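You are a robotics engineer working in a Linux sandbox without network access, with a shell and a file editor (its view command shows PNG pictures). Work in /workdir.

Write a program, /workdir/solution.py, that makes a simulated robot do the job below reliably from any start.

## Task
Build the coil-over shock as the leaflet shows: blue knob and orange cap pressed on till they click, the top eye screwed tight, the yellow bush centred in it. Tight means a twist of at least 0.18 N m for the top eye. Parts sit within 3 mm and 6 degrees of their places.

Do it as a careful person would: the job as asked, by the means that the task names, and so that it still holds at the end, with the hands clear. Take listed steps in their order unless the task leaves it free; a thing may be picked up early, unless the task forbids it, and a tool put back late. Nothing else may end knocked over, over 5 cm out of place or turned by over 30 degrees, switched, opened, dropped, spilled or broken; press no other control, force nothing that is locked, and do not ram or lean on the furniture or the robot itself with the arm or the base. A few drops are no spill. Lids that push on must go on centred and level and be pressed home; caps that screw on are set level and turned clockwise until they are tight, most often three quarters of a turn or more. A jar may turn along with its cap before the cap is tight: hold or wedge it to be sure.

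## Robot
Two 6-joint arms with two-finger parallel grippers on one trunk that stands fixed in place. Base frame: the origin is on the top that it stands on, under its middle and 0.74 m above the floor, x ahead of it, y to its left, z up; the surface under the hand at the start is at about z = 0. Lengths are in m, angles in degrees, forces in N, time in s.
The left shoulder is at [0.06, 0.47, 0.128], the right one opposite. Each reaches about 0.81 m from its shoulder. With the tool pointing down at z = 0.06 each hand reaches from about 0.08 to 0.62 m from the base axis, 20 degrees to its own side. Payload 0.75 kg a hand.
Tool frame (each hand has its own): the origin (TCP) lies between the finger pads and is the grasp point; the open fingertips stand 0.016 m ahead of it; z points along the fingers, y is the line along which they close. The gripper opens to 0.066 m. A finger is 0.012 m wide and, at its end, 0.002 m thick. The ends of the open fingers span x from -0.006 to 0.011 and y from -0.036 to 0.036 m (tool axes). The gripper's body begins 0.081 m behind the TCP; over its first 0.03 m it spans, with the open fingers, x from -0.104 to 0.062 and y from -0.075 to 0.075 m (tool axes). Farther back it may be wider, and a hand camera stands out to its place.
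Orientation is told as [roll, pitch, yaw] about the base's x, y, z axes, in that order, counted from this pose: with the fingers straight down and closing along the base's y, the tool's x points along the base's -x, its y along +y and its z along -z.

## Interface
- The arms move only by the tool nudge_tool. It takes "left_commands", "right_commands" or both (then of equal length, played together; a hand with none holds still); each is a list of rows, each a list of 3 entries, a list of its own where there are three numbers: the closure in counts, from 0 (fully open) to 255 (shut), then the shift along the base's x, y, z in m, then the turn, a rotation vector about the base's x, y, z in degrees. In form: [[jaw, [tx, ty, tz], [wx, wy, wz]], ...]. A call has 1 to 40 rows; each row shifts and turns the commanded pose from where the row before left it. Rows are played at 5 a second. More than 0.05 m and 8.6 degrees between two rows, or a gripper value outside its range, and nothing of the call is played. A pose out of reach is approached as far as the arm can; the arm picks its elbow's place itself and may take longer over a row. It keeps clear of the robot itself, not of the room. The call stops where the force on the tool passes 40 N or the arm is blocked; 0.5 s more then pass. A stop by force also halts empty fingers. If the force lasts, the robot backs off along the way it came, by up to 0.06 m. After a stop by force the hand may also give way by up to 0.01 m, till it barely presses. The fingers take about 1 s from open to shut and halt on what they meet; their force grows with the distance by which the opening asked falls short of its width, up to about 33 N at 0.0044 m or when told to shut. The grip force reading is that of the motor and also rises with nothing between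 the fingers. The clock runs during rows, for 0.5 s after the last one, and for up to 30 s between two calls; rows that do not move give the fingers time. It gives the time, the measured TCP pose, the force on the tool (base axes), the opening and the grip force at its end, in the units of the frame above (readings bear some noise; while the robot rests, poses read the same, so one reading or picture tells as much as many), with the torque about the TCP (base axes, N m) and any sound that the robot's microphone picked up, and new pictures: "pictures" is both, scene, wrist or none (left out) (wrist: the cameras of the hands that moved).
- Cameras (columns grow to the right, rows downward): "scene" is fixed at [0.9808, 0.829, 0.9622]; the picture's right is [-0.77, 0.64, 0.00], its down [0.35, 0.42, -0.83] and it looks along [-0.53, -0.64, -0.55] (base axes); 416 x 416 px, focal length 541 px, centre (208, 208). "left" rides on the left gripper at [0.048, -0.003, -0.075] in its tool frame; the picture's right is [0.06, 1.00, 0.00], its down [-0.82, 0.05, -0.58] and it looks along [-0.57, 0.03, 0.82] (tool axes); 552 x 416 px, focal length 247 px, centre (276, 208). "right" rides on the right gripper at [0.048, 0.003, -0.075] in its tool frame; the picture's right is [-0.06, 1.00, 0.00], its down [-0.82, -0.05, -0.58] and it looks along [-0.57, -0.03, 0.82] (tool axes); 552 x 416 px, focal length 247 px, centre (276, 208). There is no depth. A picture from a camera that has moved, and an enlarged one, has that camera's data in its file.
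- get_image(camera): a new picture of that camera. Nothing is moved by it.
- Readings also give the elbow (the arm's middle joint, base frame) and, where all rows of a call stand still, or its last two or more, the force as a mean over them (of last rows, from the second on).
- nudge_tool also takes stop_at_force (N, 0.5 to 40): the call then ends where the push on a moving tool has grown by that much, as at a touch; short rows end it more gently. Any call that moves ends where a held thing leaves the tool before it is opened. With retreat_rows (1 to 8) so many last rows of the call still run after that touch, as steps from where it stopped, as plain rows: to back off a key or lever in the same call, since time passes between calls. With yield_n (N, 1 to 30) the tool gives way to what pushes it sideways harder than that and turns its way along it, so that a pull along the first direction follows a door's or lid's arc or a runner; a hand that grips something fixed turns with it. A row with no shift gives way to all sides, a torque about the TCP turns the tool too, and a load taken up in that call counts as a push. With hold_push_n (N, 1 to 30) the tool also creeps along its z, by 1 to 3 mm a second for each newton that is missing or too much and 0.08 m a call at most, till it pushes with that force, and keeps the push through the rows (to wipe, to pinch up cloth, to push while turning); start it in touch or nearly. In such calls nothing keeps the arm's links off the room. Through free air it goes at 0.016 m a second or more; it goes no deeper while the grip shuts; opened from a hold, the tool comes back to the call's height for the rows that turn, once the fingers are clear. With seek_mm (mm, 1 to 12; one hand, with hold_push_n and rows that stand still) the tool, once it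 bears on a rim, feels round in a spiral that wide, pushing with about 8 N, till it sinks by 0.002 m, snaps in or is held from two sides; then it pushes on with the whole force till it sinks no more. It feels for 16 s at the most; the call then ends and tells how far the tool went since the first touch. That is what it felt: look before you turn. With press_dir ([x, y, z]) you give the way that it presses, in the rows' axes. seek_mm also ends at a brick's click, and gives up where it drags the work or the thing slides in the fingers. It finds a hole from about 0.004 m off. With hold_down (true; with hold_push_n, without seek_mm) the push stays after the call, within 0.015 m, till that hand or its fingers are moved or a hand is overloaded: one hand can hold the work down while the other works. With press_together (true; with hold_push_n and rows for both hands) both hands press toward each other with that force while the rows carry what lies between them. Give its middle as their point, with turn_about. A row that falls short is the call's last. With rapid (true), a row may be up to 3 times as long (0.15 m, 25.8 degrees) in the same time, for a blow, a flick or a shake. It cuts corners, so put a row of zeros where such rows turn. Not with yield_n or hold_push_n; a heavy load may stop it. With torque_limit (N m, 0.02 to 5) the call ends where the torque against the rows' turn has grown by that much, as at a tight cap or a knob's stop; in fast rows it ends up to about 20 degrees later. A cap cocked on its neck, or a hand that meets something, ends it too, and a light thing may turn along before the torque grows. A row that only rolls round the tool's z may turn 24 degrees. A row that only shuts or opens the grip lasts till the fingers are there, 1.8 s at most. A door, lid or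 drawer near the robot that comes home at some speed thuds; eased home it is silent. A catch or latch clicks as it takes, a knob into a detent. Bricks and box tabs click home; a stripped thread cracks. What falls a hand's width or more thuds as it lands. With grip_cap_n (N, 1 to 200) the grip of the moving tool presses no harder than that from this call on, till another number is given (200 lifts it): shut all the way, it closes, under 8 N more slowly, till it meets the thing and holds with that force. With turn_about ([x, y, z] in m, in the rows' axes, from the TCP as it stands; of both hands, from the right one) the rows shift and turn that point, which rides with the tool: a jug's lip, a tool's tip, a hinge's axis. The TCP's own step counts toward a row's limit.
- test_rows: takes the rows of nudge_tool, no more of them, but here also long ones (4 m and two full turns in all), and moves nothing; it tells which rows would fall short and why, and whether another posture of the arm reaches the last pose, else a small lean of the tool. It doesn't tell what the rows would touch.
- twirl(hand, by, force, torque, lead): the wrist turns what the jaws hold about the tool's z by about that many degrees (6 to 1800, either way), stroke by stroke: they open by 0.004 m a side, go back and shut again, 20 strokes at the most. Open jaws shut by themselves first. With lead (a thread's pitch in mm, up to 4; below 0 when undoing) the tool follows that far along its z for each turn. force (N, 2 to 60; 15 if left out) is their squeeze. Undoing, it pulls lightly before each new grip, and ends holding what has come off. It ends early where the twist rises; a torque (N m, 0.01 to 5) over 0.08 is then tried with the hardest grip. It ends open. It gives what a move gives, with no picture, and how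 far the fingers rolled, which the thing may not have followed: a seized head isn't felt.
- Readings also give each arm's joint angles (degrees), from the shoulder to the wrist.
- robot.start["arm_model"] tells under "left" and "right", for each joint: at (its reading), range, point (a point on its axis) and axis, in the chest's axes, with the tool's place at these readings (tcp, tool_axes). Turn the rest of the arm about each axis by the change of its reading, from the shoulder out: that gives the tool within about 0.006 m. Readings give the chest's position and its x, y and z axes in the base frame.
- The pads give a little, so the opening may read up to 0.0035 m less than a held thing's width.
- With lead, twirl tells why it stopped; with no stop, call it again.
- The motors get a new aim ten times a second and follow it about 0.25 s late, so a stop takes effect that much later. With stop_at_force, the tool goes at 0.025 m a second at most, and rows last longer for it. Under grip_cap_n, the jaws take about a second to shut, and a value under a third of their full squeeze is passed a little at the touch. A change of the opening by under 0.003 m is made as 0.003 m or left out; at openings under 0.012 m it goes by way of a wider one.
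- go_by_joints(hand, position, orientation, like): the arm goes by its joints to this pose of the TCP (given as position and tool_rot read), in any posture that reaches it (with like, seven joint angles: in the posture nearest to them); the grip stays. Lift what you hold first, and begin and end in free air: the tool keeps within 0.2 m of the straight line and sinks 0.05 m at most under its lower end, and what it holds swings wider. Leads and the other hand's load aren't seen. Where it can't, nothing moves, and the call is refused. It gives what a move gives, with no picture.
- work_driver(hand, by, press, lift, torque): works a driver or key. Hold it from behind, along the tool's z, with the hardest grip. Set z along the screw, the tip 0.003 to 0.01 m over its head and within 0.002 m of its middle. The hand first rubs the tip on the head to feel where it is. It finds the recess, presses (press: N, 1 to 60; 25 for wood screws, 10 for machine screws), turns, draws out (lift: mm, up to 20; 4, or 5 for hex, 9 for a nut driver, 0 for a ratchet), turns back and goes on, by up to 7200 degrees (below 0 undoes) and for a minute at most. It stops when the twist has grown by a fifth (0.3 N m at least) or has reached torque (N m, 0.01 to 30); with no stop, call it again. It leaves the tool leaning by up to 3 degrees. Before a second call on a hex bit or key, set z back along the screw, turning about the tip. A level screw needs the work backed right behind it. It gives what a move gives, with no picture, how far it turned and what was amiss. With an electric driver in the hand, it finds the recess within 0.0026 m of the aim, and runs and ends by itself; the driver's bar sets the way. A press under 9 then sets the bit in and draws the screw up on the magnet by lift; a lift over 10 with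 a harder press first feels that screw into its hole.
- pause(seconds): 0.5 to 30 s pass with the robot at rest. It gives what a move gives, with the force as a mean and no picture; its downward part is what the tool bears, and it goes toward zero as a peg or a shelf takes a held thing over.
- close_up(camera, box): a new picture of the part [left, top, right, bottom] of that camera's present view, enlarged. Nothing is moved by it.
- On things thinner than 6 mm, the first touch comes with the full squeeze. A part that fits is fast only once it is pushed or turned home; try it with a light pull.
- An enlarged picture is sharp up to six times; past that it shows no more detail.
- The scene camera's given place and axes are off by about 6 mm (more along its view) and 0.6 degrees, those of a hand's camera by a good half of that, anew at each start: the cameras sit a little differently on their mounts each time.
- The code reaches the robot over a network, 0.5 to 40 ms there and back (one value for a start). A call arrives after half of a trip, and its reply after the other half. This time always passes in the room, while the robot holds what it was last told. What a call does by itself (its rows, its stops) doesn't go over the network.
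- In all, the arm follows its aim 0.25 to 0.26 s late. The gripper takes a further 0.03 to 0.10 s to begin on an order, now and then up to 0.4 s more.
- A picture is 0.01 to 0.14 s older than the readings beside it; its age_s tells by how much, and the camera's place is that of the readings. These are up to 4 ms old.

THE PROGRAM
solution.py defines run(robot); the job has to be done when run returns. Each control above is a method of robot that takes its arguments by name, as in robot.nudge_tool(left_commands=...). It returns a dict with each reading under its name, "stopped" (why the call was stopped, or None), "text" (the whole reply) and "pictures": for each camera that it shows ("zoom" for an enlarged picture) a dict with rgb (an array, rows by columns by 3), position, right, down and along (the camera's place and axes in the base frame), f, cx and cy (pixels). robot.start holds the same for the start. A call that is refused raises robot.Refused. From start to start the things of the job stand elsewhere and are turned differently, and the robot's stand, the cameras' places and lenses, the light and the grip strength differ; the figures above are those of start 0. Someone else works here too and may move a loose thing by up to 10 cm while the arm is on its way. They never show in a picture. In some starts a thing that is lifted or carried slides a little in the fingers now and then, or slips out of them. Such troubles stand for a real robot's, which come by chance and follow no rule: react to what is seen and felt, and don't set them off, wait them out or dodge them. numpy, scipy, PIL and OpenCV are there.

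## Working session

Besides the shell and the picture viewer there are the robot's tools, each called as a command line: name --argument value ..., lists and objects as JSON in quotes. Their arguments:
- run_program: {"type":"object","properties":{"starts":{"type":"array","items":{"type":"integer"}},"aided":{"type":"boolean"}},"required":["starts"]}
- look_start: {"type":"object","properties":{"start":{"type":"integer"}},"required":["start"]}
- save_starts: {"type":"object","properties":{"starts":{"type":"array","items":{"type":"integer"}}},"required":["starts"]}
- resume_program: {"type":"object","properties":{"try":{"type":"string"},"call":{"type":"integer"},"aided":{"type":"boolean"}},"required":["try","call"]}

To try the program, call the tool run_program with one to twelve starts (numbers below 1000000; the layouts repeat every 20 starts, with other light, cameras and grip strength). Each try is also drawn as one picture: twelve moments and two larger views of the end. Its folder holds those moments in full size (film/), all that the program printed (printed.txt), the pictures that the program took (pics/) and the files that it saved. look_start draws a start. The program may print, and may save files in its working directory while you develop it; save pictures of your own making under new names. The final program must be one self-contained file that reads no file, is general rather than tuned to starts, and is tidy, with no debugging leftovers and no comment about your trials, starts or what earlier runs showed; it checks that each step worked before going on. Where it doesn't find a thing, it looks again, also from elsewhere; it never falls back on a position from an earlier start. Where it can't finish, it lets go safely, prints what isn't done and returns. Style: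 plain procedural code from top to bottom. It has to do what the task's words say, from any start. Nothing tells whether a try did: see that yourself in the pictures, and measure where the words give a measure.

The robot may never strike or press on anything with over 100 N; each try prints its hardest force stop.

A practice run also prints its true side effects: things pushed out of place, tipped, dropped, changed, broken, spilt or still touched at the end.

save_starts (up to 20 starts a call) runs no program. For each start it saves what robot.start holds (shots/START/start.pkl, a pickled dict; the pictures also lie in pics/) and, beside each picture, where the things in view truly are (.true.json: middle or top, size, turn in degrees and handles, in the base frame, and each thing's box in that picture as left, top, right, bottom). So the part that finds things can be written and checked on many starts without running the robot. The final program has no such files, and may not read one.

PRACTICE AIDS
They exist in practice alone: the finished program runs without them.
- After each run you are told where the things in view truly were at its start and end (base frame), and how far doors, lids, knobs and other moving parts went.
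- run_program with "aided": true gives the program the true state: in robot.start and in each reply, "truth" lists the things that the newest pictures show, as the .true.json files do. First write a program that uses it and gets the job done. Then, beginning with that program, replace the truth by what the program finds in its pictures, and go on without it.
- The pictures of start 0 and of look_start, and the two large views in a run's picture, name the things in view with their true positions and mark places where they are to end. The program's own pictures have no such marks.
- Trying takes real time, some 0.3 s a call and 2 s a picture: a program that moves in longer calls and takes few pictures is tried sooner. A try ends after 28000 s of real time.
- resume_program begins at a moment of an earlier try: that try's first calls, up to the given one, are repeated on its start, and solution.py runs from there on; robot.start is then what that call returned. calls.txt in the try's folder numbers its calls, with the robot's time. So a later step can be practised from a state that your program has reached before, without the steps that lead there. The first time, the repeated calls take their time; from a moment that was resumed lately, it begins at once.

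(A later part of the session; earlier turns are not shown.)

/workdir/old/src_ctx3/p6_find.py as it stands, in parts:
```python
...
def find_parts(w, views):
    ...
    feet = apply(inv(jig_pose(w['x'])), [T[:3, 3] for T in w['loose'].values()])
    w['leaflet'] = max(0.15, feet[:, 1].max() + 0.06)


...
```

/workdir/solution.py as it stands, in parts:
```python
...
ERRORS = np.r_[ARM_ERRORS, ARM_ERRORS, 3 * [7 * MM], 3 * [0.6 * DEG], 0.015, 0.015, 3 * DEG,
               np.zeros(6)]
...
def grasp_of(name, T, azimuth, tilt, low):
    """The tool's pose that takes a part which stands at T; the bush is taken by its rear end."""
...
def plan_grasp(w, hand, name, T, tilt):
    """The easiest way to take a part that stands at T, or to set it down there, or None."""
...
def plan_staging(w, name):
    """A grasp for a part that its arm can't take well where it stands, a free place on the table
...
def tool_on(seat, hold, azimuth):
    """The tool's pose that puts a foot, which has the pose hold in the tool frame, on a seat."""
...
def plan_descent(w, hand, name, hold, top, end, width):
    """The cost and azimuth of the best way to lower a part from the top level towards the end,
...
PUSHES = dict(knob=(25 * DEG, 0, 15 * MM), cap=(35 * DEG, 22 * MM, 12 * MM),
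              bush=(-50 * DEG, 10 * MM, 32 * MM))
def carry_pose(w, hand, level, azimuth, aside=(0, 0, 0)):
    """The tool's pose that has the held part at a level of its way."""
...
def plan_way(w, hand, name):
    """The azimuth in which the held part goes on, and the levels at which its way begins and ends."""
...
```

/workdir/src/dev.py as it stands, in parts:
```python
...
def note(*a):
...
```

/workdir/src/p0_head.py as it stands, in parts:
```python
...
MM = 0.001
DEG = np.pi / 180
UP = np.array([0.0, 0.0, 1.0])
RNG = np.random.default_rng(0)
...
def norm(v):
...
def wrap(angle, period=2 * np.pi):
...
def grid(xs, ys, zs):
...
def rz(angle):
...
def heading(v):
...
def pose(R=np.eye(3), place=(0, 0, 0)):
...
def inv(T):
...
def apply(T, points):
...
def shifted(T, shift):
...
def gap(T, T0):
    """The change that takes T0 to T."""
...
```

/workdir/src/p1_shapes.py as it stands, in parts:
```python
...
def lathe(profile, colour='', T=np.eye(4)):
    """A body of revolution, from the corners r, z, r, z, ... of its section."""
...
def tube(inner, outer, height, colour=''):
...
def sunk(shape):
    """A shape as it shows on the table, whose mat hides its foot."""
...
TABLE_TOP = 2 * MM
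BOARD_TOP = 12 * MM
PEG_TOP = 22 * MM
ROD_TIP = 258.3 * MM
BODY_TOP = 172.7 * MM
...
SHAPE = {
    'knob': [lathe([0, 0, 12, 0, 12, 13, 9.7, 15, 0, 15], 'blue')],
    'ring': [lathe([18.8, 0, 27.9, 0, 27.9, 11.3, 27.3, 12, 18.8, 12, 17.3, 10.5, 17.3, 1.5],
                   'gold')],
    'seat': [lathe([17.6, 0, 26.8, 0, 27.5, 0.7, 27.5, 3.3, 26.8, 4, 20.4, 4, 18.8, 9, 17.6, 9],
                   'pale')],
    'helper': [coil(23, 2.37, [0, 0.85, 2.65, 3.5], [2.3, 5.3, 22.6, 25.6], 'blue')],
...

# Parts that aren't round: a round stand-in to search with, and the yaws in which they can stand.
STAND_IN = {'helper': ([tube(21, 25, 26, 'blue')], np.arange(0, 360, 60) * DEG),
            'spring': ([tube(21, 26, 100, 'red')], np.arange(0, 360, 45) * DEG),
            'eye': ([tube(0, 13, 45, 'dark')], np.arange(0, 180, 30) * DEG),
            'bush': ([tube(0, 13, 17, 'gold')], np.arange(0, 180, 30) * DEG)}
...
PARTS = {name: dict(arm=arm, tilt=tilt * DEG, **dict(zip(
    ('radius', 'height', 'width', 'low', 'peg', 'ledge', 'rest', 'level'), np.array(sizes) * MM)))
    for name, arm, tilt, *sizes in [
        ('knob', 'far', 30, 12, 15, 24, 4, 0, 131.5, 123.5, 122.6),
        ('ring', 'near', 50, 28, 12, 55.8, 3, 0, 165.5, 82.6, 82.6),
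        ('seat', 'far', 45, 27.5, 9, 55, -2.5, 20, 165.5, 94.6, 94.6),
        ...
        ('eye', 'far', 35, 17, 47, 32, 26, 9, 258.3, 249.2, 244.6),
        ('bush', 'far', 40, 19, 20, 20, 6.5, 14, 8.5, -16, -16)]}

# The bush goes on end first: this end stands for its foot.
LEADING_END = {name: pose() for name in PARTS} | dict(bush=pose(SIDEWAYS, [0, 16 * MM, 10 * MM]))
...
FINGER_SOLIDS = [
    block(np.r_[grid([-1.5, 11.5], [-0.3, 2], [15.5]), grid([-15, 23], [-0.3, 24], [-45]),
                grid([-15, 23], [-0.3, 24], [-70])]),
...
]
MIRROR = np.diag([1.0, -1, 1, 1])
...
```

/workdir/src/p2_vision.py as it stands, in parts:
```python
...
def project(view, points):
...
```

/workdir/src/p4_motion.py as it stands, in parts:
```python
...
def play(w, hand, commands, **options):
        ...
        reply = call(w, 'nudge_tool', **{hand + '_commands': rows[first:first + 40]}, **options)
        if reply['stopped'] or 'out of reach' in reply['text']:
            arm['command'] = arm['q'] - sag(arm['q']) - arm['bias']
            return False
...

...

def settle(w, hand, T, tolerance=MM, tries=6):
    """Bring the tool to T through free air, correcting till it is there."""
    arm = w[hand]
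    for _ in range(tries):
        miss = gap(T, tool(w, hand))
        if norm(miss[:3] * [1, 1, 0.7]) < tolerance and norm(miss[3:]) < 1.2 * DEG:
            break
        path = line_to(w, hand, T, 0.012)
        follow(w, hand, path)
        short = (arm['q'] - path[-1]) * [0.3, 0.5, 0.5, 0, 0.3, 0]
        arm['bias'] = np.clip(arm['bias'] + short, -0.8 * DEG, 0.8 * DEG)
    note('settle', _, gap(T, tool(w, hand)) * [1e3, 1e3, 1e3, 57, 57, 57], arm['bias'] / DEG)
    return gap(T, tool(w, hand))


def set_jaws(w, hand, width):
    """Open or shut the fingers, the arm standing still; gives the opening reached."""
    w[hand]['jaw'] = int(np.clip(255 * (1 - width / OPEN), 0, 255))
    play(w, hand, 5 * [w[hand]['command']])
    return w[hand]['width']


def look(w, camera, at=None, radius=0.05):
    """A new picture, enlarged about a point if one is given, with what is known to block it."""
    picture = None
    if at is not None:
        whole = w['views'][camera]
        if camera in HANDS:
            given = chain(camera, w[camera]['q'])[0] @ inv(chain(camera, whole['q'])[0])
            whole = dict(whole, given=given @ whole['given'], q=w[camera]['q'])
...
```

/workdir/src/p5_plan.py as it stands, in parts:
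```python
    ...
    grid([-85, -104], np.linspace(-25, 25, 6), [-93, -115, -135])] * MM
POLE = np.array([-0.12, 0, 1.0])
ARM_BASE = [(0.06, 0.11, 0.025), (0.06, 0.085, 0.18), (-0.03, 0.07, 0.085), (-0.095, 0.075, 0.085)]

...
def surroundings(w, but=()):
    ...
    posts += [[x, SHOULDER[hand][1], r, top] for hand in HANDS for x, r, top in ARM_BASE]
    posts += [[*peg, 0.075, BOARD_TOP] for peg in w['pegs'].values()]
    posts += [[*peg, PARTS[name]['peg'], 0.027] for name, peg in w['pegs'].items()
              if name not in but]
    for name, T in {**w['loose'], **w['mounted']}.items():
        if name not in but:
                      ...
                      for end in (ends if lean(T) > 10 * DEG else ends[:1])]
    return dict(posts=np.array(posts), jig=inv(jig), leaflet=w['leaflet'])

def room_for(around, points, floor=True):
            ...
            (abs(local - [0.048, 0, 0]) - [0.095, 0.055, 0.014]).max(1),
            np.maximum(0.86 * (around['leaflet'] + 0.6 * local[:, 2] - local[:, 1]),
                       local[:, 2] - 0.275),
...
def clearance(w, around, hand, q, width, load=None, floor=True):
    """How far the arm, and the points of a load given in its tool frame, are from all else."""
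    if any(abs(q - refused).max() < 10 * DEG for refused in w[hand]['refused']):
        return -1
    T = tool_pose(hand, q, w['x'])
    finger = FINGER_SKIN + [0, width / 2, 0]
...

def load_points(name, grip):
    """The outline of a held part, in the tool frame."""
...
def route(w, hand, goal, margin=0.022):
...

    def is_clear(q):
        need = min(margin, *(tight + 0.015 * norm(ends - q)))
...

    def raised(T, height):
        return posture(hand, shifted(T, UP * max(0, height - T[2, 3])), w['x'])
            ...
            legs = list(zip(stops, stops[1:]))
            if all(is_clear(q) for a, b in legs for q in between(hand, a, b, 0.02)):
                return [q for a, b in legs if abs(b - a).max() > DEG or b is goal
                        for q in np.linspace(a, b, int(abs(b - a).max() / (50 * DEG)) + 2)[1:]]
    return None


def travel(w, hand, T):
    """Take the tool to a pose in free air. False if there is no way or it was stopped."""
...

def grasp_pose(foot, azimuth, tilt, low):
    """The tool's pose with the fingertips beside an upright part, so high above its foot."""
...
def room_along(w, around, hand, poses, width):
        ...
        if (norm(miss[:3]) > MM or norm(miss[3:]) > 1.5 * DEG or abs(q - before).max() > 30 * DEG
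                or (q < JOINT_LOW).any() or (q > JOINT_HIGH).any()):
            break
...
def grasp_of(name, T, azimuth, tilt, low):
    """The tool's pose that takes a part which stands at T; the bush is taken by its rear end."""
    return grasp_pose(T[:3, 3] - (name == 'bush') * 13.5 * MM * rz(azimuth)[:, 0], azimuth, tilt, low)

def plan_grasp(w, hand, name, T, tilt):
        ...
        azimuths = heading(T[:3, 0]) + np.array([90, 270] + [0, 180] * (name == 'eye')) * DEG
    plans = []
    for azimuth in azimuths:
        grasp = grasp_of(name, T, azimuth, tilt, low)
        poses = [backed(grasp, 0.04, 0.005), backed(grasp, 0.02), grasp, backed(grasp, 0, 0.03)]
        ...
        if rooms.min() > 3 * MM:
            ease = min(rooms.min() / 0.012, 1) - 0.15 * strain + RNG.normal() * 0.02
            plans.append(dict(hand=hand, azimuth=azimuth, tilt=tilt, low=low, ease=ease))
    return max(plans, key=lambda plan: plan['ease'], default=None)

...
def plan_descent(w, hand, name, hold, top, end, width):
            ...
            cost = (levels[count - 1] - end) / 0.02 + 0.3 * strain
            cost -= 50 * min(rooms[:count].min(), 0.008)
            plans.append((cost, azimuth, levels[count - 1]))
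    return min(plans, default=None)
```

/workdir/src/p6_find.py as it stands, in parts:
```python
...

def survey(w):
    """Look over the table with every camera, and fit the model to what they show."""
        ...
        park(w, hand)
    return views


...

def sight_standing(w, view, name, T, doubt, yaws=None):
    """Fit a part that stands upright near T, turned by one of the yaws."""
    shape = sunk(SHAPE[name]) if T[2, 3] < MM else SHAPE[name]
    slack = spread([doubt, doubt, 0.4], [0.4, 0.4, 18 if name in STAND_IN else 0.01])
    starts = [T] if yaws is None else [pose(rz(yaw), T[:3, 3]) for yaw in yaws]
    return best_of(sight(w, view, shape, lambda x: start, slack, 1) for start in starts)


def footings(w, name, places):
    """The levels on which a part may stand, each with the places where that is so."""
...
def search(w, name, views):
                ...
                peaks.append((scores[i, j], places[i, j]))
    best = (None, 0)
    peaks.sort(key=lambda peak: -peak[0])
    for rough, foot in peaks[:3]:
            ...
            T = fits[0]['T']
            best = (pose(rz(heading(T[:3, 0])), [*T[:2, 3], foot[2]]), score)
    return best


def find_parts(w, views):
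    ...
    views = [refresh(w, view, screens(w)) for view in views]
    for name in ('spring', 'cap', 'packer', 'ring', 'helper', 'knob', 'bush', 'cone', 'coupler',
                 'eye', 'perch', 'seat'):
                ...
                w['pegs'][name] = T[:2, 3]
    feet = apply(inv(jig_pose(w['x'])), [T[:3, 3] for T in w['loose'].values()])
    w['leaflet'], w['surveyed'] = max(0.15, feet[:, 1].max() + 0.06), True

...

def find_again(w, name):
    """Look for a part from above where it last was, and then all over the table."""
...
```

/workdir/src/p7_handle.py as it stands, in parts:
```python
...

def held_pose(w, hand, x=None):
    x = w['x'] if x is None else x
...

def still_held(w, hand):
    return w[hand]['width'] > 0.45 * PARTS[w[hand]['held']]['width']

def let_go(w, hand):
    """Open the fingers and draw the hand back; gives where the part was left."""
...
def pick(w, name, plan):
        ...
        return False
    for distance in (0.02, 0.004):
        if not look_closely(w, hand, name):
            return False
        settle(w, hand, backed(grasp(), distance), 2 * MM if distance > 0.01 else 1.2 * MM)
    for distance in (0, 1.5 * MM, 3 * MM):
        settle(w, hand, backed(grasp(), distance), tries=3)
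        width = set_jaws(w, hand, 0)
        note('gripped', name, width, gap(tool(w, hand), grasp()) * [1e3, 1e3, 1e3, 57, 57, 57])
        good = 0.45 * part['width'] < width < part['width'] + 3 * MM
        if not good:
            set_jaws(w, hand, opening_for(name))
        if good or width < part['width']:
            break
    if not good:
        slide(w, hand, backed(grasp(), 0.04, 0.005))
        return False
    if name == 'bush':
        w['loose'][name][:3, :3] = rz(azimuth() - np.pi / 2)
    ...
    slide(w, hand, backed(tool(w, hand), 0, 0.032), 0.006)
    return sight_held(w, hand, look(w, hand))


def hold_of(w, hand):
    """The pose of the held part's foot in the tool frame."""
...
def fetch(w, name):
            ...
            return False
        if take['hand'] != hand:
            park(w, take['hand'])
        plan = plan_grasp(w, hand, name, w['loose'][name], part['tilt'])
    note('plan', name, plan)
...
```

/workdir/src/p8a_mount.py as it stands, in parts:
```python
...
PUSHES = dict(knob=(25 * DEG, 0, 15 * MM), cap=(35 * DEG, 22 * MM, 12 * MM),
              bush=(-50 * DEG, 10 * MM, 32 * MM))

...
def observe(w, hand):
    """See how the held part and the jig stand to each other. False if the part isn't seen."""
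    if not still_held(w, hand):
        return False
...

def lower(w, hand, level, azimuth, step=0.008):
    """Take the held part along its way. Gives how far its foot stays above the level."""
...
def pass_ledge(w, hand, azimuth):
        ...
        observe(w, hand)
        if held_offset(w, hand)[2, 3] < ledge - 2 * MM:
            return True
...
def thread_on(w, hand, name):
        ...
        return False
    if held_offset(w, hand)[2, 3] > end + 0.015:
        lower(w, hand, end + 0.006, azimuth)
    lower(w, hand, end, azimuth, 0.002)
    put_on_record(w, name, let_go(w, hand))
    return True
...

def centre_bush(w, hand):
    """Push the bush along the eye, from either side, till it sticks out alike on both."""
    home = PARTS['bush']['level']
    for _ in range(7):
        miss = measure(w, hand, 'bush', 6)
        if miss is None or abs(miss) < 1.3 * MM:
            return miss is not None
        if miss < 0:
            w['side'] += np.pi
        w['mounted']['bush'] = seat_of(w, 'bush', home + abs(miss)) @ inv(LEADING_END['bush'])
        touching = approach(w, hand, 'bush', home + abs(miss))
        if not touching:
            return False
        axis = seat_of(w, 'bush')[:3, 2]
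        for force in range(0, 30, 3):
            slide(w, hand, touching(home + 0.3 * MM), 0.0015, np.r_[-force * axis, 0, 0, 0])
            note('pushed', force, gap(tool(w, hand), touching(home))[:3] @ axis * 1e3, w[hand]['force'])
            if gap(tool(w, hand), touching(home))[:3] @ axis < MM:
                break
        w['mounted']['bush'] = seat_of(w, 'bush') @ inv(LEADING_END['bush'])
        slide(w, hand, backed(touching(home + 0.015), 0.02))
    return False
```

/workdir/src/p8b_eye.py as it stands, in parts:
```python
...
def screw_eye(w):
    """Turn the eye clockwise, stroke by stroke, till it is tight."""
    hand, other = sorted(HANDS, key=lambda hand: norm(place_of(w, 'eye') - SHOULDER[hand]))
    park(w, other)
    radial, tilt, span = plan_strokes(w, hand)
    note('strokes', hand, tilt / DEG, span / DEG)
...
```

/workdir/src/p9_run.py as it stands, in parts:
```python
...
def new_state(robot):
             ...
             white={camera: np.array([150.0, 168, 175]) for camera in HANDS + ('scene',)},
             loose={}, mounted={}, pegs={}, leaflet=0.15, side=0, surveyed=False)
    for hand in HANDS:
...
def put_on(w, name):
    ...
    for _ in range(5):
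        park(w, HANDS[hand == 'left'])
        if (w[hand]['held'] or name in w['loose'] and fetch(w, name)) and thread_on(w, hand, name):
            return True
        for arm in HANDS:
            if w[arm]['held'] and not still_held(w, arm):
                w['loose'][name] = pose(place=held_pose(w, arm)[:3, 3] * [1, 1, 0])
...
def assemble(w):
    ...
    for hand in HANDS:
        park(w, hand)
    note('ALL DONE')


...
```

```bash
cd /workdir && python3 - <<'E'
exec(open('tmp/ed.py').read())
# --- shapes
sub('p1_shapes.py',"""    'seat': [lathe([17.6, 0, 26.8, 0, 27.5, 0.7, 27.5, 3.3, 26.8, 4, 20.4, 4, 18.8, 9, 17.6, 9],
                   'pale')],""","""    'seat': [lathe([17.6, 0, 27.3, 0, 27.3, 4, 20.4, 4, 18.8, 9, 17.6, 9], 'pale')],""")
sub('p1_shapes.py',"('bush', 'far', 40,","('bush', 'far', 25,")
sub('p1_shapes.py',"# The bush goes on end first","""# Where the pegs stand on their board, and the board's half sizes.
PEGS = dict(seat=np.array([-50, 30, 22]) * MM, packer=np.array([-50, -46, 22]) * MM,
            eye=np.array([50, 45, 22]) * MM, bush=np.array([50, -35, 22]) * MM)
BOARD = np.array([100, 75, 12]) * MM
SPIGOT = dict(seat=[tube(0, 16.5, 5)], packer=[tube(0, 5.5, 4.5)])

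# The bush goes on end first""")
sub('p1_shapes.py',"BOARD_TOP = 12 * MM\nPEG_TOP = 22 * MM\n","")
# --- motion
sub('p4_motion.py',"""        if reply['stopped'] or 'out of reach' in reply['text']:
""","""        if "robot's body" in reply['text']:
            arm['refused'].append(arm['command'])
        if reply['stopped'] or 'out of reach' in reply['text']:
""")
cut('p4_motion.py',"def settle(","def look(",'''def settle(w, hand, T, tolerance=MM, tries=6):
    """Bring the tool to T through free air, correcting till it is there. False if it stays off."""
    arm = w[hand]
    for _ in range(tries):
        miss = gap(T, tool(w, hand))
        if norm(miss[:3] * [1, 1, 0.7]) < tolerance and norm(miss[3:]) < 1.2 * DEG:
            break
        path = line_to(w, hand, T, 0.012)
        if not follow(w, hand, path):
            return False
        short = (arm['q'] - path[-1]) * [0.3, 0.5, 0.5, 0, 0.3, 0]
        arm['bias'] = np.clip(arm['bias'] + short, -0.8 * DEG, 0.8 * DEG)
    note('settle', _, gap(T, tool(w, hand)) * [1e3, 1e3, 1e3, 57, 57, 57], arm['bias'] / DEG)
    return norm(gap(T, tool(w, hand))[:3]) < 5 * MM


def set_jaws(w, hand, width, force=200):
    """Open or shut the fingers, the arm standing still; gives the opening reached."""
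    w[hand]['jaw'] = int(np.clip(255 * (1 - width / OPEN), 0, 255))
    play(w, hand, 5 * [w[hand]['command']], grip_cap_n=force)
    return w[hand]['width']


def load_lost(arm):
    return bool(arm['held']) and arm['width'] < arm['gripped'] - 6 * MM


''')
cut('p4_motion.py',"    if camera in HANDS:\n        view['q']",None,'''    view['arms'] = {hand: (w[hand]['q'], w[hand]['width']) for hand in HANDS}
    if camera in HANDS:
        view['q'], view['width'] = view['arms'][camera]
    refresh(w, view)
    if whole:
        w['views'][camera] = view
        view['white'] = w['white'][camera] = table_colour(view)
    return view


def refresh(w, view, screens=()):
    """Bring a view's camera pose up to date, and note what blocks its sight."""
    view['T'], view['screens'] = camera_pose(view, w['x']), list(screens)
    for hand, (q, width) in view['arms'].items():
        if view['camera'] in (hand, 'scene'):
            T, finger = tool_pose(hand, q, w['x']), pose(place=[0, width / 2, 0])
            view['screens'] += [(FINGER_SOLIDS, T @ finger), (FINGER_SOLIDS, T @ MIRROR @ finger)]
    return view
''')
# --- planning
sub('p5_plan.py',"(0.06, 0.085, 0.18)","(0.06, 0.098, 0.19)")
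sub('p5_plan.py',"""    posts += [[*peg, 0.075, BOARD_TOP] for peg in w['pegs'].values()]
    posts += [[*peg, PARTS[name]['peg'], 0.027] for name, peg in w['pegs'].items()
              if name not in but]
""","""    posts += [[*apply(w['board'], peg)[:2], PARTS[name]['peg'], 0.027]
              for name, peg in PEGS.items() if name not in but]
""")
sub('p5_plan.py',"jig=inv(jig), leaflet","jig=inv(jig), board=inv(w['board']), leaflet")
sub('p5_plan.py',"""            np.maximum(0.86""","""            (abs(apply(around['board'], points)) - BOARD).max(1),
            np.maximum(0.86""")
sub('p5_plan.py',"""    if any(abs(q - refused).max() < 10 * DEG for refused in w[hand]['refused']):
        return -1
""","")
sub('p5_plan.py',"def load_points(",'''def was_refused(arm, q):
    return any(abs(q - refused).max() < 12 * DEG for refused in arm['refused'])


def load_points(''')
cut('p5_plan.py',"    def is_clear(q):","    def raised(",'''    if tight[1] < -3 * MM or was_refused(arm, goal):
        return None

    def is_clear(q):
        need = min(margin, *(tight + 0.015 * norm(ends - q)))
        return clearance(w, around, hand, q, arm['width'], load) > need

''')
sub('p5_plan.py',"""            if all(is_clear(q) for a, b in legs for q in between(hand, a, b, 0.02)):
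                return [q for a, b in legs if abs(b - a).max() > DEG or b is goal
                        for q in np.linspace(a, b, int(abs(b - a).max() / (50 * DEG)) + 2)[1:]]
""","""            path = [q for a, b in legs if abs(b - a).max() > DEG or b is goal
                    for q in np.linspace(a, b, int(abs(b - a).max() / (50 * DEG)) + 2)[1:]]
            if (not any(was_refused(arm, q) for q in path)
                    and all(is_clear(q) for a, b in legs for q in between(hand, a, b, 0.02))):
                return path
""")
cut('p5_plan.py',"def travel(","def grasp_pose(",'''def go(w, hand, T):
    """Take the tool to a pose in free air. False if there is no way, or its load got lost."""
    goal = posture(hand, T, w['x'])
    for _ in range(4):
        path = None if goal is None or load_lost(w[hand]) else route(w, hand, goal)
        note('travel', hand, T[:3, 3], 'NO WAY' if path is None else (len(path), goal / DEG))
        if path is None:
            break
        if all(swing(w, hand, q) for q in path):
            return True
    return False


def park(w, hand):
    T = pose(facing(0, 0), SHOULDER[hand] * [1, 1, 0] + [0.24, 0, 0.32])
    return norm(tool(w, hand)[:3, 3] - T[:3, 3]) < 0.03 or go(w, hand, T)


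def travel(w, hand, T):
    """Go to a pose, with the other arm out of the way."""
    return park(w, HANDS[hand == 'left']) and go(w, hand, T)


''')
sub('p5_plan.py',"or (q < JOINT_LOW).any() or (q > JOINT_HIGH).any()):","or (q < JOINT_LOW).any() or (q > JOINT_HIGH).any() or was_refused(w[hand], q)):")
sub('p5_plan.py',"(name == 'bush') * 13.5 * MM","(name == 'bush') * 12 * MM")
sub('p5_plan.py',"""            ease = min(rooms.min() / 0.012, 1) - 0.15 * strain + RNG.normal() * 0.02
""","""            ease = min(rooms.min() / 0.012, 1) - 0.15 * strain + RNG.normal() * 0.02
            ease -= 0.3 * (name == 'eye') * abs(rz(azimuth)[:, 0] @ T[:3, 1])
""")
sub('p5_plan.py',"""    plans = []
    for azimuth in radial + np.arange(-180, 180, 10) * DEG:
""","""    azimuths = radial + np.arange(-180, 180, 10) * DEG
    if name == 'eye':
        azimuths += w['x'][SLOT['jig']][2] + EYE_LEAD + heading(hold[1, :3]) - np.pi / 2 - radial
    plans = []
    for azimuth in azimuths:
""")
sub('p5_plan.py',"""            cost -= 50 * min(rooms[:count].min(), 0.008)
""","""            cost -= 50 * min(rooms[:count].min(), 0.008)
            cost += 0.1 * norm(gap(poses[0], tool(w, hand))[3:])
            cost += 0.6 * (name == 'eye' and abs(wrap(azimuth - azimuths[0], np.pi)) > DEG)
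""")
sub('p5_plan.py',"POLE = np","EYE_LEAD = 11 * DEG  # the eye gets tight this much past whole turns from where it is set on\nPOLE = np")
sub('p5_plan.py',"from the table where","from the table where") if 0 else None
# --- finding
sub('p6_find.py',"        park(w, hand)\n    return views\n","    return views\n") if 0 else None
cut('p6_find.py',"def survey(w):","def sight_standing(",'''def look_around(w, hand):
    """Pictures of the arm's half of the table from above, the jig in most of them."""
    towards = heading(jig_pose(w['x'])[:3, 3] - SHOULDER[hand])
    inward, views = np.sign(towards), []
    for aside, out, height, tilt, roll in ((-30, 0.22, 0.3, -12, 20), (-20, 0.36, 0.31, 5, -25),
                                           (0, 0.3, 0.31, 35, 0), (8, 0.33, 0.31, 5, 30),
                                           (0, 0.2, 0.3, -15, 0)):
        turn = towards + inward * aside * DEG
        place = SHOULDER[hand] * [1, 1, 0] + rz(turn) @ [out, 0, height]
        if travel(w, hand, pose(facing(turn, tilt * DEG) @ rz(inward * roll * DEG), place)):
            views.append(look(w, hand))
    return views


def survey(w):
    """Look over the table with every camera, and find the jig roughly."""
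    for hand in HANDS:
        swing(w, hand, w[hand]['q'])
        park(w, hand)
    scene = look(w, 'scene')
    w['x'][SLOT['jig']] = jig_by_colours(scene)
    closer = look(w, 'scene', apply(jig_pose(w['x']), [0.04, 0, 0.12]), 0.2)
    sight_jig(w, closer, 4)
    w['near'], w['far'] = HANDS if np.sin(w['x'][SLOT['jig']][2]) < 0 else HANDS[::-1]
    return [scene, closer] + look_around(w, w['near']) + look_around(w, w['far'])


STEP = 4 * MM
TABLE = grid(np.arange(140) * STEP - 0.12, np.arange(250) * STEP - 0.5, [0]).reshape(140, 250, 3)


def rough_map(view, shape, places, possible):
    """How well a round shape matches the view at each place of a grid; 0 where it is hidden."""
    scores = np.zeros(places.shape[:2])
    top = UP * shape[0]['profile'][:, 1].max()
    seen = possible & unhidden(view, (places + top).reshape(-1, 3)).reshape(scores.shape)
    near = cv2.dilate(layer(view, shape[0]['colour']), np.ones((21, 21)))
    tinted = seen & (sample(near, project(view, places + top)[0]) > 0.4)
    for i, j in grid(range(0, len(places), 20), range(0, places.shape[1], 20), [0])[:, :2]:
        tile = np.s_[int(i):int(i) + 20, int(j):int(j) + 20]
        feet = places[tile][tinted[tile]]
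        if len(feet):
            T = pose(place=feet[norm(feet - feet.mean(0)).argmin()])
            edges = visible_edges(dict(view, screens=[]), shape, T)
            if len(edges['points']) > 10:
                uv = project(view, feet[:, None] + edges['points'])[0]
                normals = picture_edges(view, edges, T)[1]
                scores[tile][tinted[tile]] = support(view, edges, normals, uv, 'coarse')
    return np.where(seen, scores - 0.2, 0)


def match_map(views, name, level, possible=True):
    """How well the views show a part standing on this level, at each place over the table."""
    shape = STAND_IN.get(name, [SHAPE[name]])[0]
    return sum(rough_map(view, shape, TABLE + level * UP, possible) for view in views)


def find_board(views):
    """The pose of the board on whose pegs four of the parts are kept."""
    maps = {name: match_map(views, name, peg[2]).astype(np.float32) for name, peg in PEGS.items()}
    found = []
    for yaw in np.arange(0, 360, 2) * DEG:
        cells = {name: (TABLE + rz(yaw) @ peg - TABLE[0, 0]) / STEP for name, peg in PEGS.items()}
        score = sum(sample(maps[name], cells[name][..., 1::-1]) for name in PEGS)
        found.append((score.max(), yaw, score.argmax()))
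    _, yaw, cell = max(found)
    return pose(rz(yaw), TABLE.reshape(-1, 3)[cell])


''')
sub('p6_find.py',"""    starts = [T] if yaws is None""","""    if name in SPIGOT and T[2, 3] > BOARD[2]:
        view = dict(view, screens=view['screens'] + [(SPIGOT[name], T)])
    starts = [T] if yaws is None""") if 0 else None
sub('p1_shapes.py',"SPIGOT = dict(seat=[tube(0, 16.5, 5)], packer=[tube(0, 5.5, 4.5)])\n","")
sub('p6_find.py',"""    shape = sunk(SHAPE[name]) if T[2, 3] < MM else SHAPE[name]
""","""    shape = sunk(SHAPE[name]) if T[2, 3] < MM else SHAPE[name]
    if T[2, 3] > BOARD[2] + MM:
        shape = PEGGED.get(name, shape)
""")
sub('p1_shapes.py',"# Parts that aren't round:","""# A peg fills the foot of the seat's bore.
PEGGED = dict(seat=[lathe([0, 0, 27.3, 0, 27.3, 4, 20.4, 4, 18.8, 9, 17.6, 9, 17.6, 5, 0, 5], 'pale')])

# Parts that aren't round:""")
cut('p6_find.py',"def footings(","    best = (None, 0)",'''def footings(w, name):
    """The levels on which a part may stand, each with the places where that is so."""
    local = apply(inv(w['board']), TABLE)[..., :2]
    beyond = (abs(local) - BOARD[:2]).max(2)
    pegs = {other: norm(local - peg[:2]) for other, peg in PEGS.items()}
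    found = [(0, beyond > 0), (BOARD[2], (beyond < 0) & (np.min([*pegs.values()], 0) > 0.015))]
    return found + ([(PEGS[name][2], pegs[name] < 0.016)] if name in PEGS else [])


def search(w, name, views, footing):
    """The pose of a loose part that the views agree on best, or None."""
    yaws = STAND_IN[name][1] if name in STAND_IN else None
    around = dict(surroundings(w, [name]), leaflet=1, board=pose(place=UP))
    peaks = []
    for level, possible in footing:
        scores = match_map(views, name, level, possible)
        for i, j in zip(*best_peaks(scores, 12)):
            if scores[i, j] > 0 and room_for(around, TABLE[i, j:j + 1], False) > 4 * MM:
                peaks.append((scores[i, j], TABLE[i, j] + level * UP))
''')
sub('p6_find.py',"    best = (None, 0)\n","    best = (None, 0.9)\n")
sub('p6_find.py',"""foot[2]]), score)
    return best
""","""foot[2]]), score)
    note('found', name, best[1], best[0] is not None and best[0][:3, 3] * 1e3)
    return best[0]
""")
cut('p6_find.py',"    for name in ('spring', 'cap', 'packer'","    feet = apply(",'''    w['board'] = find_board(views)
    note('board', w['board'][:3, 3] * 1e3, heading(w['board'][:3, 0]) / DEG)
    w['loose'] = {name: w['board'] @ pose(place=peg) for name, peg in PEGS.items()}
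    for name in ('spring', 'cap', 'ring', 'helper', 'knob', 'cone', 'coupler', 'perch'):
        T = search(w, name, views, footings(w, name)[:1])
        if T is not None:
            w['loose'][name] = T
''')
sub('p6_find.py',"w['leaflet'], w['surveyed'] = max(0.15, feet[:, 1].max() + 0.06), True","w['leaflet'] = max(0.15, feet[:, 1].max() + 0.06)")
cut('p6_find.py',"def find_again(",None,'''def look_above(w, spot):
    """Pictures of a spot on the table, from above it and from the scene camera."""
    hand = min(HANDS, key=lambda hand: norm(spot - SHOULDER[hand]))
    out = np.clip(norm((spot - SHOULDER[hand])[:2]) - 0.03, 0.22, 0.42)
    set_jaws(w, hand, OPEN)
    views = []
    for aside, tilt in ((-12, -15), (12, -5)):
        turn = heading(spot - SHOULDER[hand]) + aside * DEG
        T = pose(facing(turn, tilt * DEG), SHOULDER[hand] * [1, 1, 0] + rz(turn) @ [out, 0, 0.2])
        if travel(w, hand, T) or travel(w, hand, shifted(T, 0.1 * UP)):
            views.append(look(w, hand))
    return views + [look(w, 'scene', spot, 0.2)]


def find_again(w, name):
    """Look for a part where it last was, and then all over the table."""
    last = w['loose'].pop(name, None)
    for hand in [None] * (last is not None) + [w['near'], w['far']]:
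        views = look_around(w, hand) + [look(w, 'scene')] if hand else look_above(w, last[:3, 3])
        T = search(w, name, [refresh(w, view, screens(w)) for view in views], footings(w, name))
        note('found again', name, T is not None and T[:3, 3] * 1e3)
        if T is not None:
            w['loose'][name] = T
            return True
    return False
''')
# --- handling
cut('p7_handle.py',"def still_held(","def let_go(","")
sub('p7_handle.py',"""        if not look_closely(w, hand, name):
            return False
        settle(w, hand, backed(grasp(), distance), 2 * MM if distance > 0.01 else 1.2 * MM)
    for distance in (0, 1.5 * MM, 3 * MM):
        settle(w, hand, backed(grasp(), distance), tries=3)
        width = set_jaws(w, hand, 0)
        note('gripped', name, width, gap(tool(w, hand), grasp()) * [1e3, 1e3, 1e3, 57, 57, 57])
        good = 0.45 * part['width'] < width < part['width'] + 3 * MM
        if not good:
            set_jaws(w, hand, opening_for(name))
        if good or width < part['width']:
            break
    if not good:
        slide(w, hand, backed(grasp(), 0.04, 0.005))
        return False
""","""        good = look_closely(w, hand, name) and settle(w, hand, backed(grasp(), distance), tolerance)
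        if not good:
            break
    for distance in (0, 1.5 * MM, 3 * MM) if good else ():
        settle(w, hand, backed(grasp(), distance), tries=3)
        arm['gripped'] = set_jaws(w, hand, 0, SOFT_GRIP if name == 'cone' else 200)
        note('gripped', name, arm['gripped'], gap(tool(w, hand), grasp()) * [1e3, 1e3, 1e3, 57, 57, 57])
        good = 0.45 * part['width'] < arm['gripped'] < part['width'] + 3 * MM
        if not good:
            set_jaws(w, hand, opening_for(name))
        if good or arm['gripped'] < part['width']:
            break
    if not good:
        slide(w, hand, backed(grasp(), 0.04, 0.005))
        return False
""")
sub('p7_handle.py',"    for distance in (0.02, 0.004):\n","    for distance, tolerance in ((0.02, 2 * MM), (0.004, 1.2 * MM)):\n")
sub('p7_handle.py',"    return sight_held(w, hand, look(w, hand))\n\n\ndef hold_of","    return not load_lost(arm) and sight_held(w, hand, look(w, hand))\n\n\ndef hold_of")
sub('p7_handle.py',"def held_pose(","SOFT_GRIP = 6  # N, under which the cone stays round\n\n\ndef held_pose(")
sub('p7_handle.py',"""        if take['hand'] != hand:
            park(w, take['hand'])
""","")
# --- mounting
sub('p8a_mount.py',"bush=(-50 * DEG,","bush=(-60 * DEG,")
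sub('p8a_mount.py',"if not still_held(w, hand):","if load_lost(w[hand]):")
sub('p8a_mount.py',"""    if held_offset(w, hand)[2, 3] > end + 0.015:
        lower(w, hand, end + 0.006, azimuth)
    lower(w, hand, end, azimuth, 0.002)
""","""    now = held_offset(w, hand)[2, 3]
    for level in np.linspace(now, end + 0.006, int(max(0, now - end) / 0.016) + 1)[1:]:
        if lower(w, hand, level, azimuth, 0.004) > 5 * MM:
            wiggle(w, hand, level, azimuth)
        if held_offset(w, hand)[2, 3] > level + 5 * MM or load_lost(w[hand]):
            break
    else:
        lower(w, hand, end, azimuth, 0.002)
""")
sub('p8a_mount.py',"def lower(w, hand, level, azimuth, step=0.008):","def lower(w, hand, level, azimuth, step):")
sub('p8a_mount.py',"""        if held_offset(w, hand)[2, 3] < ledge - 2 * MM:""","""        if held_offset(w, hand)[2, 3] < ledge - 2.5 * MM:""")
cut('p8a_mount.py',"def centre_bush(",None,'''def centre_bush(w, hand):
    """Push the bush along the eye, from either side, till it sticks out alike on both."""
    home = PARTS['bush']['level']
    for attempt in range(7):
        miss = measure(w, hand, 'bush', 6)
        if miss is None or abs(miss) < 1.5 * MM or attempt == 6:
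            break
        if miss < 0:
            w['side'] += np.pi
        w['mounted']['bush'] = seat_of(w, 'bush', home + abs(miss)) @ inv(LEADING_END['bush'])
        touching = approach(w, hand, 'bush', home + abs(miss))
        if not touching:
            break
        axis, end = seat_of(w, 'bush')[:3, 2], touching(home + 0.9 * MM)
        for force in range(0, 30, 3):
            slide(w, hand, end, 0.0015, np.r_[-force * axis, 0, 0, 0])
            note('pushed', force, gap(tool(w, hand), end)[:3] @ axis * 1e3, w[hand]['force'])
            if gap(tool(w, hand), end)[:3] @ axis < 0.7 * MM:
                break
        w['mounted']['bush'] = seat_of(w, 'bush') @ inv(LEADING_END['bush'])
        slide(w, hand, touching(home + 0.012))
        slide(w, hand, backed(tool(w, hand), 0.025))
    return miss is not None and abs(miss) < 2.5 * MM
''')
sub('p8b_eye.py',"""    hand, other = sorted(HANDS, key=lambda hand: norm(place_of(w, 'eye') - SHOULDER[hand]))
    park(w, other)
""","""    hand, other = sorted(HANDS, key=lambda hand: norm(place_of(w, 'eye') - SHOULDER[hand]))
    park(w, other)
""")
sub('p9_run.py',"mounted={}, pegs={}, leaflet=0.15, side=0, surveyed=False)","mounted={}, board=pose(place=-UP), leaflet=0.15, side=0)")
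sub('p9_run.py',"        park(w, HANDS[hand == 'left'])\n","")
sub('p9_run.py',"if w[arm]['held'] and not still_held(w, arm):","if load_lost(w[arm]):")
E
python3 build.py; grep -n "BOARD_TOP\|PEG_TOP\|pegs'\]" src/*.py
```

```text
1933 lines; long: 
```

```bash
cd /workdir && cat tmp/t11.py | head -30; python3 -c "
import pickle; L=pickle.load(open('tmp/layouts.pkl','rb')); print(type(L)); print(L[1] if not isinstance(L,dict) else list(L.items())[1])" | cut -c1-900
```

```text
exec(open('/workdir/tmp/t10.py').read().split("if __name__")[0])
import solution
def world(s):
    L=LAY[s]; w=dict(x=np.zeros(len(ERRORS)),loose={},mounted={},pegs={})
    facing_=L['things']['leaflet']['centre'][0]>0.2 if 'leaflet' in L['things'] else False
    facing_=s in (1,2,3,5,7,8,11,12,13,15,18,19)
    w['x'][SLOT['jig']]=[*L['post'],-np.pi/2 if facing_ else np.pi/2]
    w['near'],w['far']=HANDS if facing_ else HANDS[::-1]
    for name in PARTS:
        t=truth(s,name); w['loose'][name]=pose(rz(t['yaw']*DEG),[*t['centre'][:2],PEG_TOP*(PARTS[name]['peg']>0)])
        if PARTS[name]['peg']: w['pegs'][name]=w['loose'][name][:2,3]
    w['leaflet']=max(0.15,0.06+max(apply(inv(jig_pose(w['x'])),T[:3,3])[1] for T in w['loose'].values()))
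    return w
if __name__=='__main__':
  for s in range(int(sys.argv[1]),int(sys.argv[2])):
    w=world(s); out=[]
    for name,part in PARTS.items():
        hand=w[part['arm']]; g=plan_grasp(w,hand,name,w['loose'][name],part['tilt'])
        o=name[:3]+':'
        if g and g['ease']>0.3: o+='%.1f/%d'%(g['ease'],wrap(g['azimuth']-heading(w['loose'][name][:3,3]-SHOULDER[hand]))/DEG)
        else:
            st=plan_staging(w,name); o+='NONE' if not st else 'S%s%d'%(st[0]['hand'][0],st[0]['tilt']/DEG)
        if name!='bush':
            az,lv=plan_descent(w,hand,name,(STEM_TOP if name=='knob' else ROD_TIP)+0.01,part['tilt'],part['low'])
            if az is None: o+='(NO)'
            else:
                off=wrap(az-heading(place_of(w,name)-SHOULDER[hand]))/DEG; d=(lv-part['level'])*1e3
                if abs(off)>1 or d>3: o+='(%d,%d)'%(round(off),d)
        del w['loose'][name]; w['mounted'][name]=pose(place=place_of(w,name)); out.append(o)
    print(s,' '.join(out),flush=True)
<class 'dict'>
(1, {'things': {'preload ring': {'name': 'preload ring', 'centre': [0.023, 0.236, 0.006], 'size': [0.056, 0.056, 0.012], 'yaw': -74.0, 'tilt': 0, 'foot_top_z': [0.0, 0.012]}, 'thrust seat': {'name': 'thrust seat', 'centre': [0.288, -0.255, 0.027], 'size': [0.055, 0.055, 0.009], 'yaw': -94.0, 'tilt': 0, 'foot_top_z': [0.022, 0.031]}, 'helper spring': {'name': 'helper spring', 'centre': [0.103, 0.076, 0.014], 'size': [0.052, 0.052, 0.028], 'yaw': -70.0, 'tilt': 0, 'foot_top_z': [0.0, 0.028]}, 'spring coupler': {'name': 'spring coupler', 'centre': [0.036, -0.335, 0.009], 'size': [0.055, 0.055, 0.018], 'yaw': -103.0, 'tilt': 0, 'foot_top_z': [0.0, 0.018]}, 'travel packer': {'name': 'travel packer', 'centre': [0.213, -0.249, 0.025], 'size': [0.031, 0.031, 0.005], 'yaw': -94.0, 'tilt':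 0, 'foot_top_z': [0.022, 0.027]}, 'bump cone': {'name': 'bump cone', 'centre': [0.177, 0.298, 0.015], 'size':
```

```bash
cd /workdir && sed -n '1,/if __name__/p' tmp/t10.py | head -20; cat > tmp/t11.py <<'E'
exec(open('/workdir/tmp/t10.py').read().split("if __name__")[0])
import solution
solution.note=lambda *a:None
def world(s):
    L=LAY[s]; w=dict(x=np.zeros(len(ERRORS)),doubt=np.diag(ERRORS**2),loose={},mounted={},side=0)
    facing_=s in (1,2,3,5,7,8,11,12,13,15,18,19)
    w['x'][SLOT['jig']]=[*L['post'],-np.pi/2 if facing_ else np.pi/2]
    w['near'],w['far']=HANDS if facing_ else HANDS[::-1]
    for h in HANDS: w[h]=dict(q=np.array([0,-20,92,0,108,0])*DEG,refused=[],held=None,width=0.066)
    for name in PARTS:
        t=truth(s,name); w['loose'][name]=pose(rz(t['yaw']*DEG),[*t['centre'][:2],0.022*(name in PEGS)])
    w['board']=w['loose']['eye']@pose(place=-PEGS['eye'])
    w['leaflet']=max(0.15,0.06+max(apply(inv(jig_pose(w['x'])),T[:3,3])[1] for T in w['loose'].values()))
    return w
if __name__=='__main__':
  for s in range(int(sys.argv[1]),int(sys.argv[2])):
    w=world(s); out=[]
    for name,part in PARTS.items():
        hand=w[part['arm']]; g=plan_grasp(w,hand,name,w['loose'][name],part['tilt']); T=w['loose'][name]
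        o=name[:3]+':'
        if g and g['ease']>0.15: o+='%.1f'%(g['ease'])
        else:
            st=plan_staging(w,name); o+='NONE' if not st else 'S%s%d'%(st[0]['hand'][0],st[0]['tilt']/DEG)
            if st: T=pose(T[:3,:3],st[1]); w['loose'][name]=T; g=plan_grasp(w,hand,name,T,part['tilt'])
        if g:
            if name=='bush': T=pose(rz(g['azimuth']-np.pi/2),T[:3,3])
            w[hand]['held']=name; w[hand]['grip']=inv(grasp_of(name,T,g['azimuth'],g['tilt'],g['low']))@T
            del w['loose'][name]
            way=plan_way(w,hand,name)
            if not way: o+='(NO)'
            else:
                Tt=carry_pose(w,hand,way[2],way[0]); q=posture(hand,Tt,w['x']); d=(way[2]-part['rest'])*1e3
                if d>4 and name!='bush': o+='(+%d)'%d
                if name in('eye','bush'): o+=str((q[1:]/DEG).round().astype(int).tolist()).replace(' ','')
                if name=='eye': o+='y%d'%round(wrap(heading((Tt@w[hand]['grip'])[:3,0])-w['x'][46],np.pi)/DEG)
                if route(w,hand,posture(hand,carry_pose(w,hand,way[1],way[0]),w['x'])) is None: o+='(NOROUTE)'
        w[hand]['held']=None; w['loose'].pop(name,None)
        w['mounted'][name]=seat_of(w,name)@pose(rz(np.pi/2))@inv(LEADING_END[name])
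        if name in PUSHES:
          for k in range(1+(name=='bush')):
            tilt,width,length=PUSHES[name]; hold=inv(grasp_pose(length*UP,0,tilt,0)); lv=part['rest']+(0.01 if name=='bush' else 0)
            p=plan_descent(w,hand,name,hold,lv+0.025,part['level'],width)
            if not p or p[2]>part['level']+MM: o+='(NOPUSH%d)'%k
            elif route(w,hand,posture(hand,tool_on(seat_of(w,name,lv+0.025),hold,p[1]),w['x'])) is None: o+='(NOPUSHROUTE%d)'%k
            w['side']+=np.pi
        out.append(o)
    print(s,' '.join(out),flush=True)
E
(python3 tmp/t11.py 0 10 > tmp/a.txt 2>&1 &  python3 tmp/t11.py 10 20 > tmp/b.txt 2>&1; wait); cat tmp/a.txt tmp/b.txt
```

```text
exec(open('/workdir/tmp/ld.py').read())
import time
LAY=pickle.load(open('/workdir/tmp/layouts.pkl','rb'))
def truth(s,name):
    L=LAY[s%20]['things']
    return [t for n, t in L.items() if n.split()[-1] == name and n != 'helper spring' or n == 'helper spring' and name == 'helper'][0]
if __name__=='__main__':
0 kno:Sr25 rin:0.8 sea:0.3(+17) hel:0.7 cou:0.7 cap:1.0 pac:0.6(+12) con:0.8 spr:1.0 per:0.8 eye:0.5[22,53,3,70,-5]y-79 bus:0.8[15,97,79,-51,21](NOPUSH1)
1 kno:0.9 rin:0.7 sea:0.4(+17) hel:1.0 cou:Sr-25 cap:0.8 pac:0.4(+12) con:0.8 spr:1.0 per:1.0 eye:0.8[4,79,19,67,-34]y11 bus:0.8[19,56,-25,97,86]
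2 kno:Sl10 rin:Sl40 sea:0.3(+17) hel:0.6 cou:0.7 cap:1.0 pac:0.6(+12) con:0.3 spr:1.0 per:0.8 eye:0.8[13,68,15,68,-27]y11 bus:0.8[17,65,38,78,-124](NOPUSH1)
3 kno:0.8 rin:0.7 sea:0.4(+17) hel:0.3 cou:0.8 cap:1.0 pac:0.6(+12) con:Sl-25 spr:1.0 per:0.8 eye:0.8[24,50,16,74,-27]y11 bus:0.8[18,63,-27,66,101](NOPUSH0)
4 kno:Sr25 rin:0.7 sea:0.3(+17) hel:0.7 cou:0.8 cap:1.0 pac:0.6(+12) con:0.8 spr:1.0 per:0.8 eye:Sl-5[22,53,3,70,-5]y11 bus:0.8[15,97,79,-51,21](NOPUSH1)
Traceback (most recent call last):
  File "/workdir/tmp/t11.py", line 17, in <module>
    w=world(s); out=[]
  File "/workdir/tmp/t11.py", line 11, in world
    t=truth(s,name); w['loose'][name]=pose(rz(t['yaw']*DEG),[*t['centre'][:2],0.022*(name in PEGS)])
  File "<string>", line 6, in truth
IndexError: list index out of range
10 kno:Sr25 rin:0.8 sea:0.3(+17) hel:0.7 cou:0.8 cap:0.9 pac:0.6(+12) con:0.6 spr:0.8 per:1.0 eye:0.5[20,57,3,68,-5]y-79 bus:0.8[13,99,78,-52,22](NOPUSH1)
11 kno:Sl25 rin:0.7 sea:0.3(+17) hel:1.0 cou:0.7 cap:0.9 pac:0.4(+12) con:0.8 spr:1.0 per:1.0 eye:0.8[-2,86,19,66,-35]y11 bus:Sr-5[19,55,-26,106,83]
12 kno:Sl25 rin:0.7 sea:0.3(+17) hel:0.7 cou:Sr-25 cap:0.8 pac:0.5(+12) con:0.7 spr:1.0 per:1.0 eye:0.7[3,81,19,67,-35]y11 bus:0.7[16,60,-25,95,87]
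13 kno:Sl25 rin:0.7 sea:0.4(+17) hel:0.7 cou:Sr-25 cap:1.0 pac:0.7(+12) con:0.8 spr:1.0 per:0.8 eye:0.5[10,71,-3,64,5]y81 bus:0.8[15,69,37,75,-122](NOPUSH1)
Traceback (most recent call last):
  File "/workdir/tmp/t11.py", line 17, in <module>
    w=world(s); out=[]
  File "/workdir/tmp/t11.py", line 11, in world
    t=truth(s,name); w['loose'][name]=pose(rz(t['yaw']*DEG),[*t['centre'][:2],0.022*(name in PEGS)])
  File "<string>", line 6, in truth
IndexError: list index out of range
```

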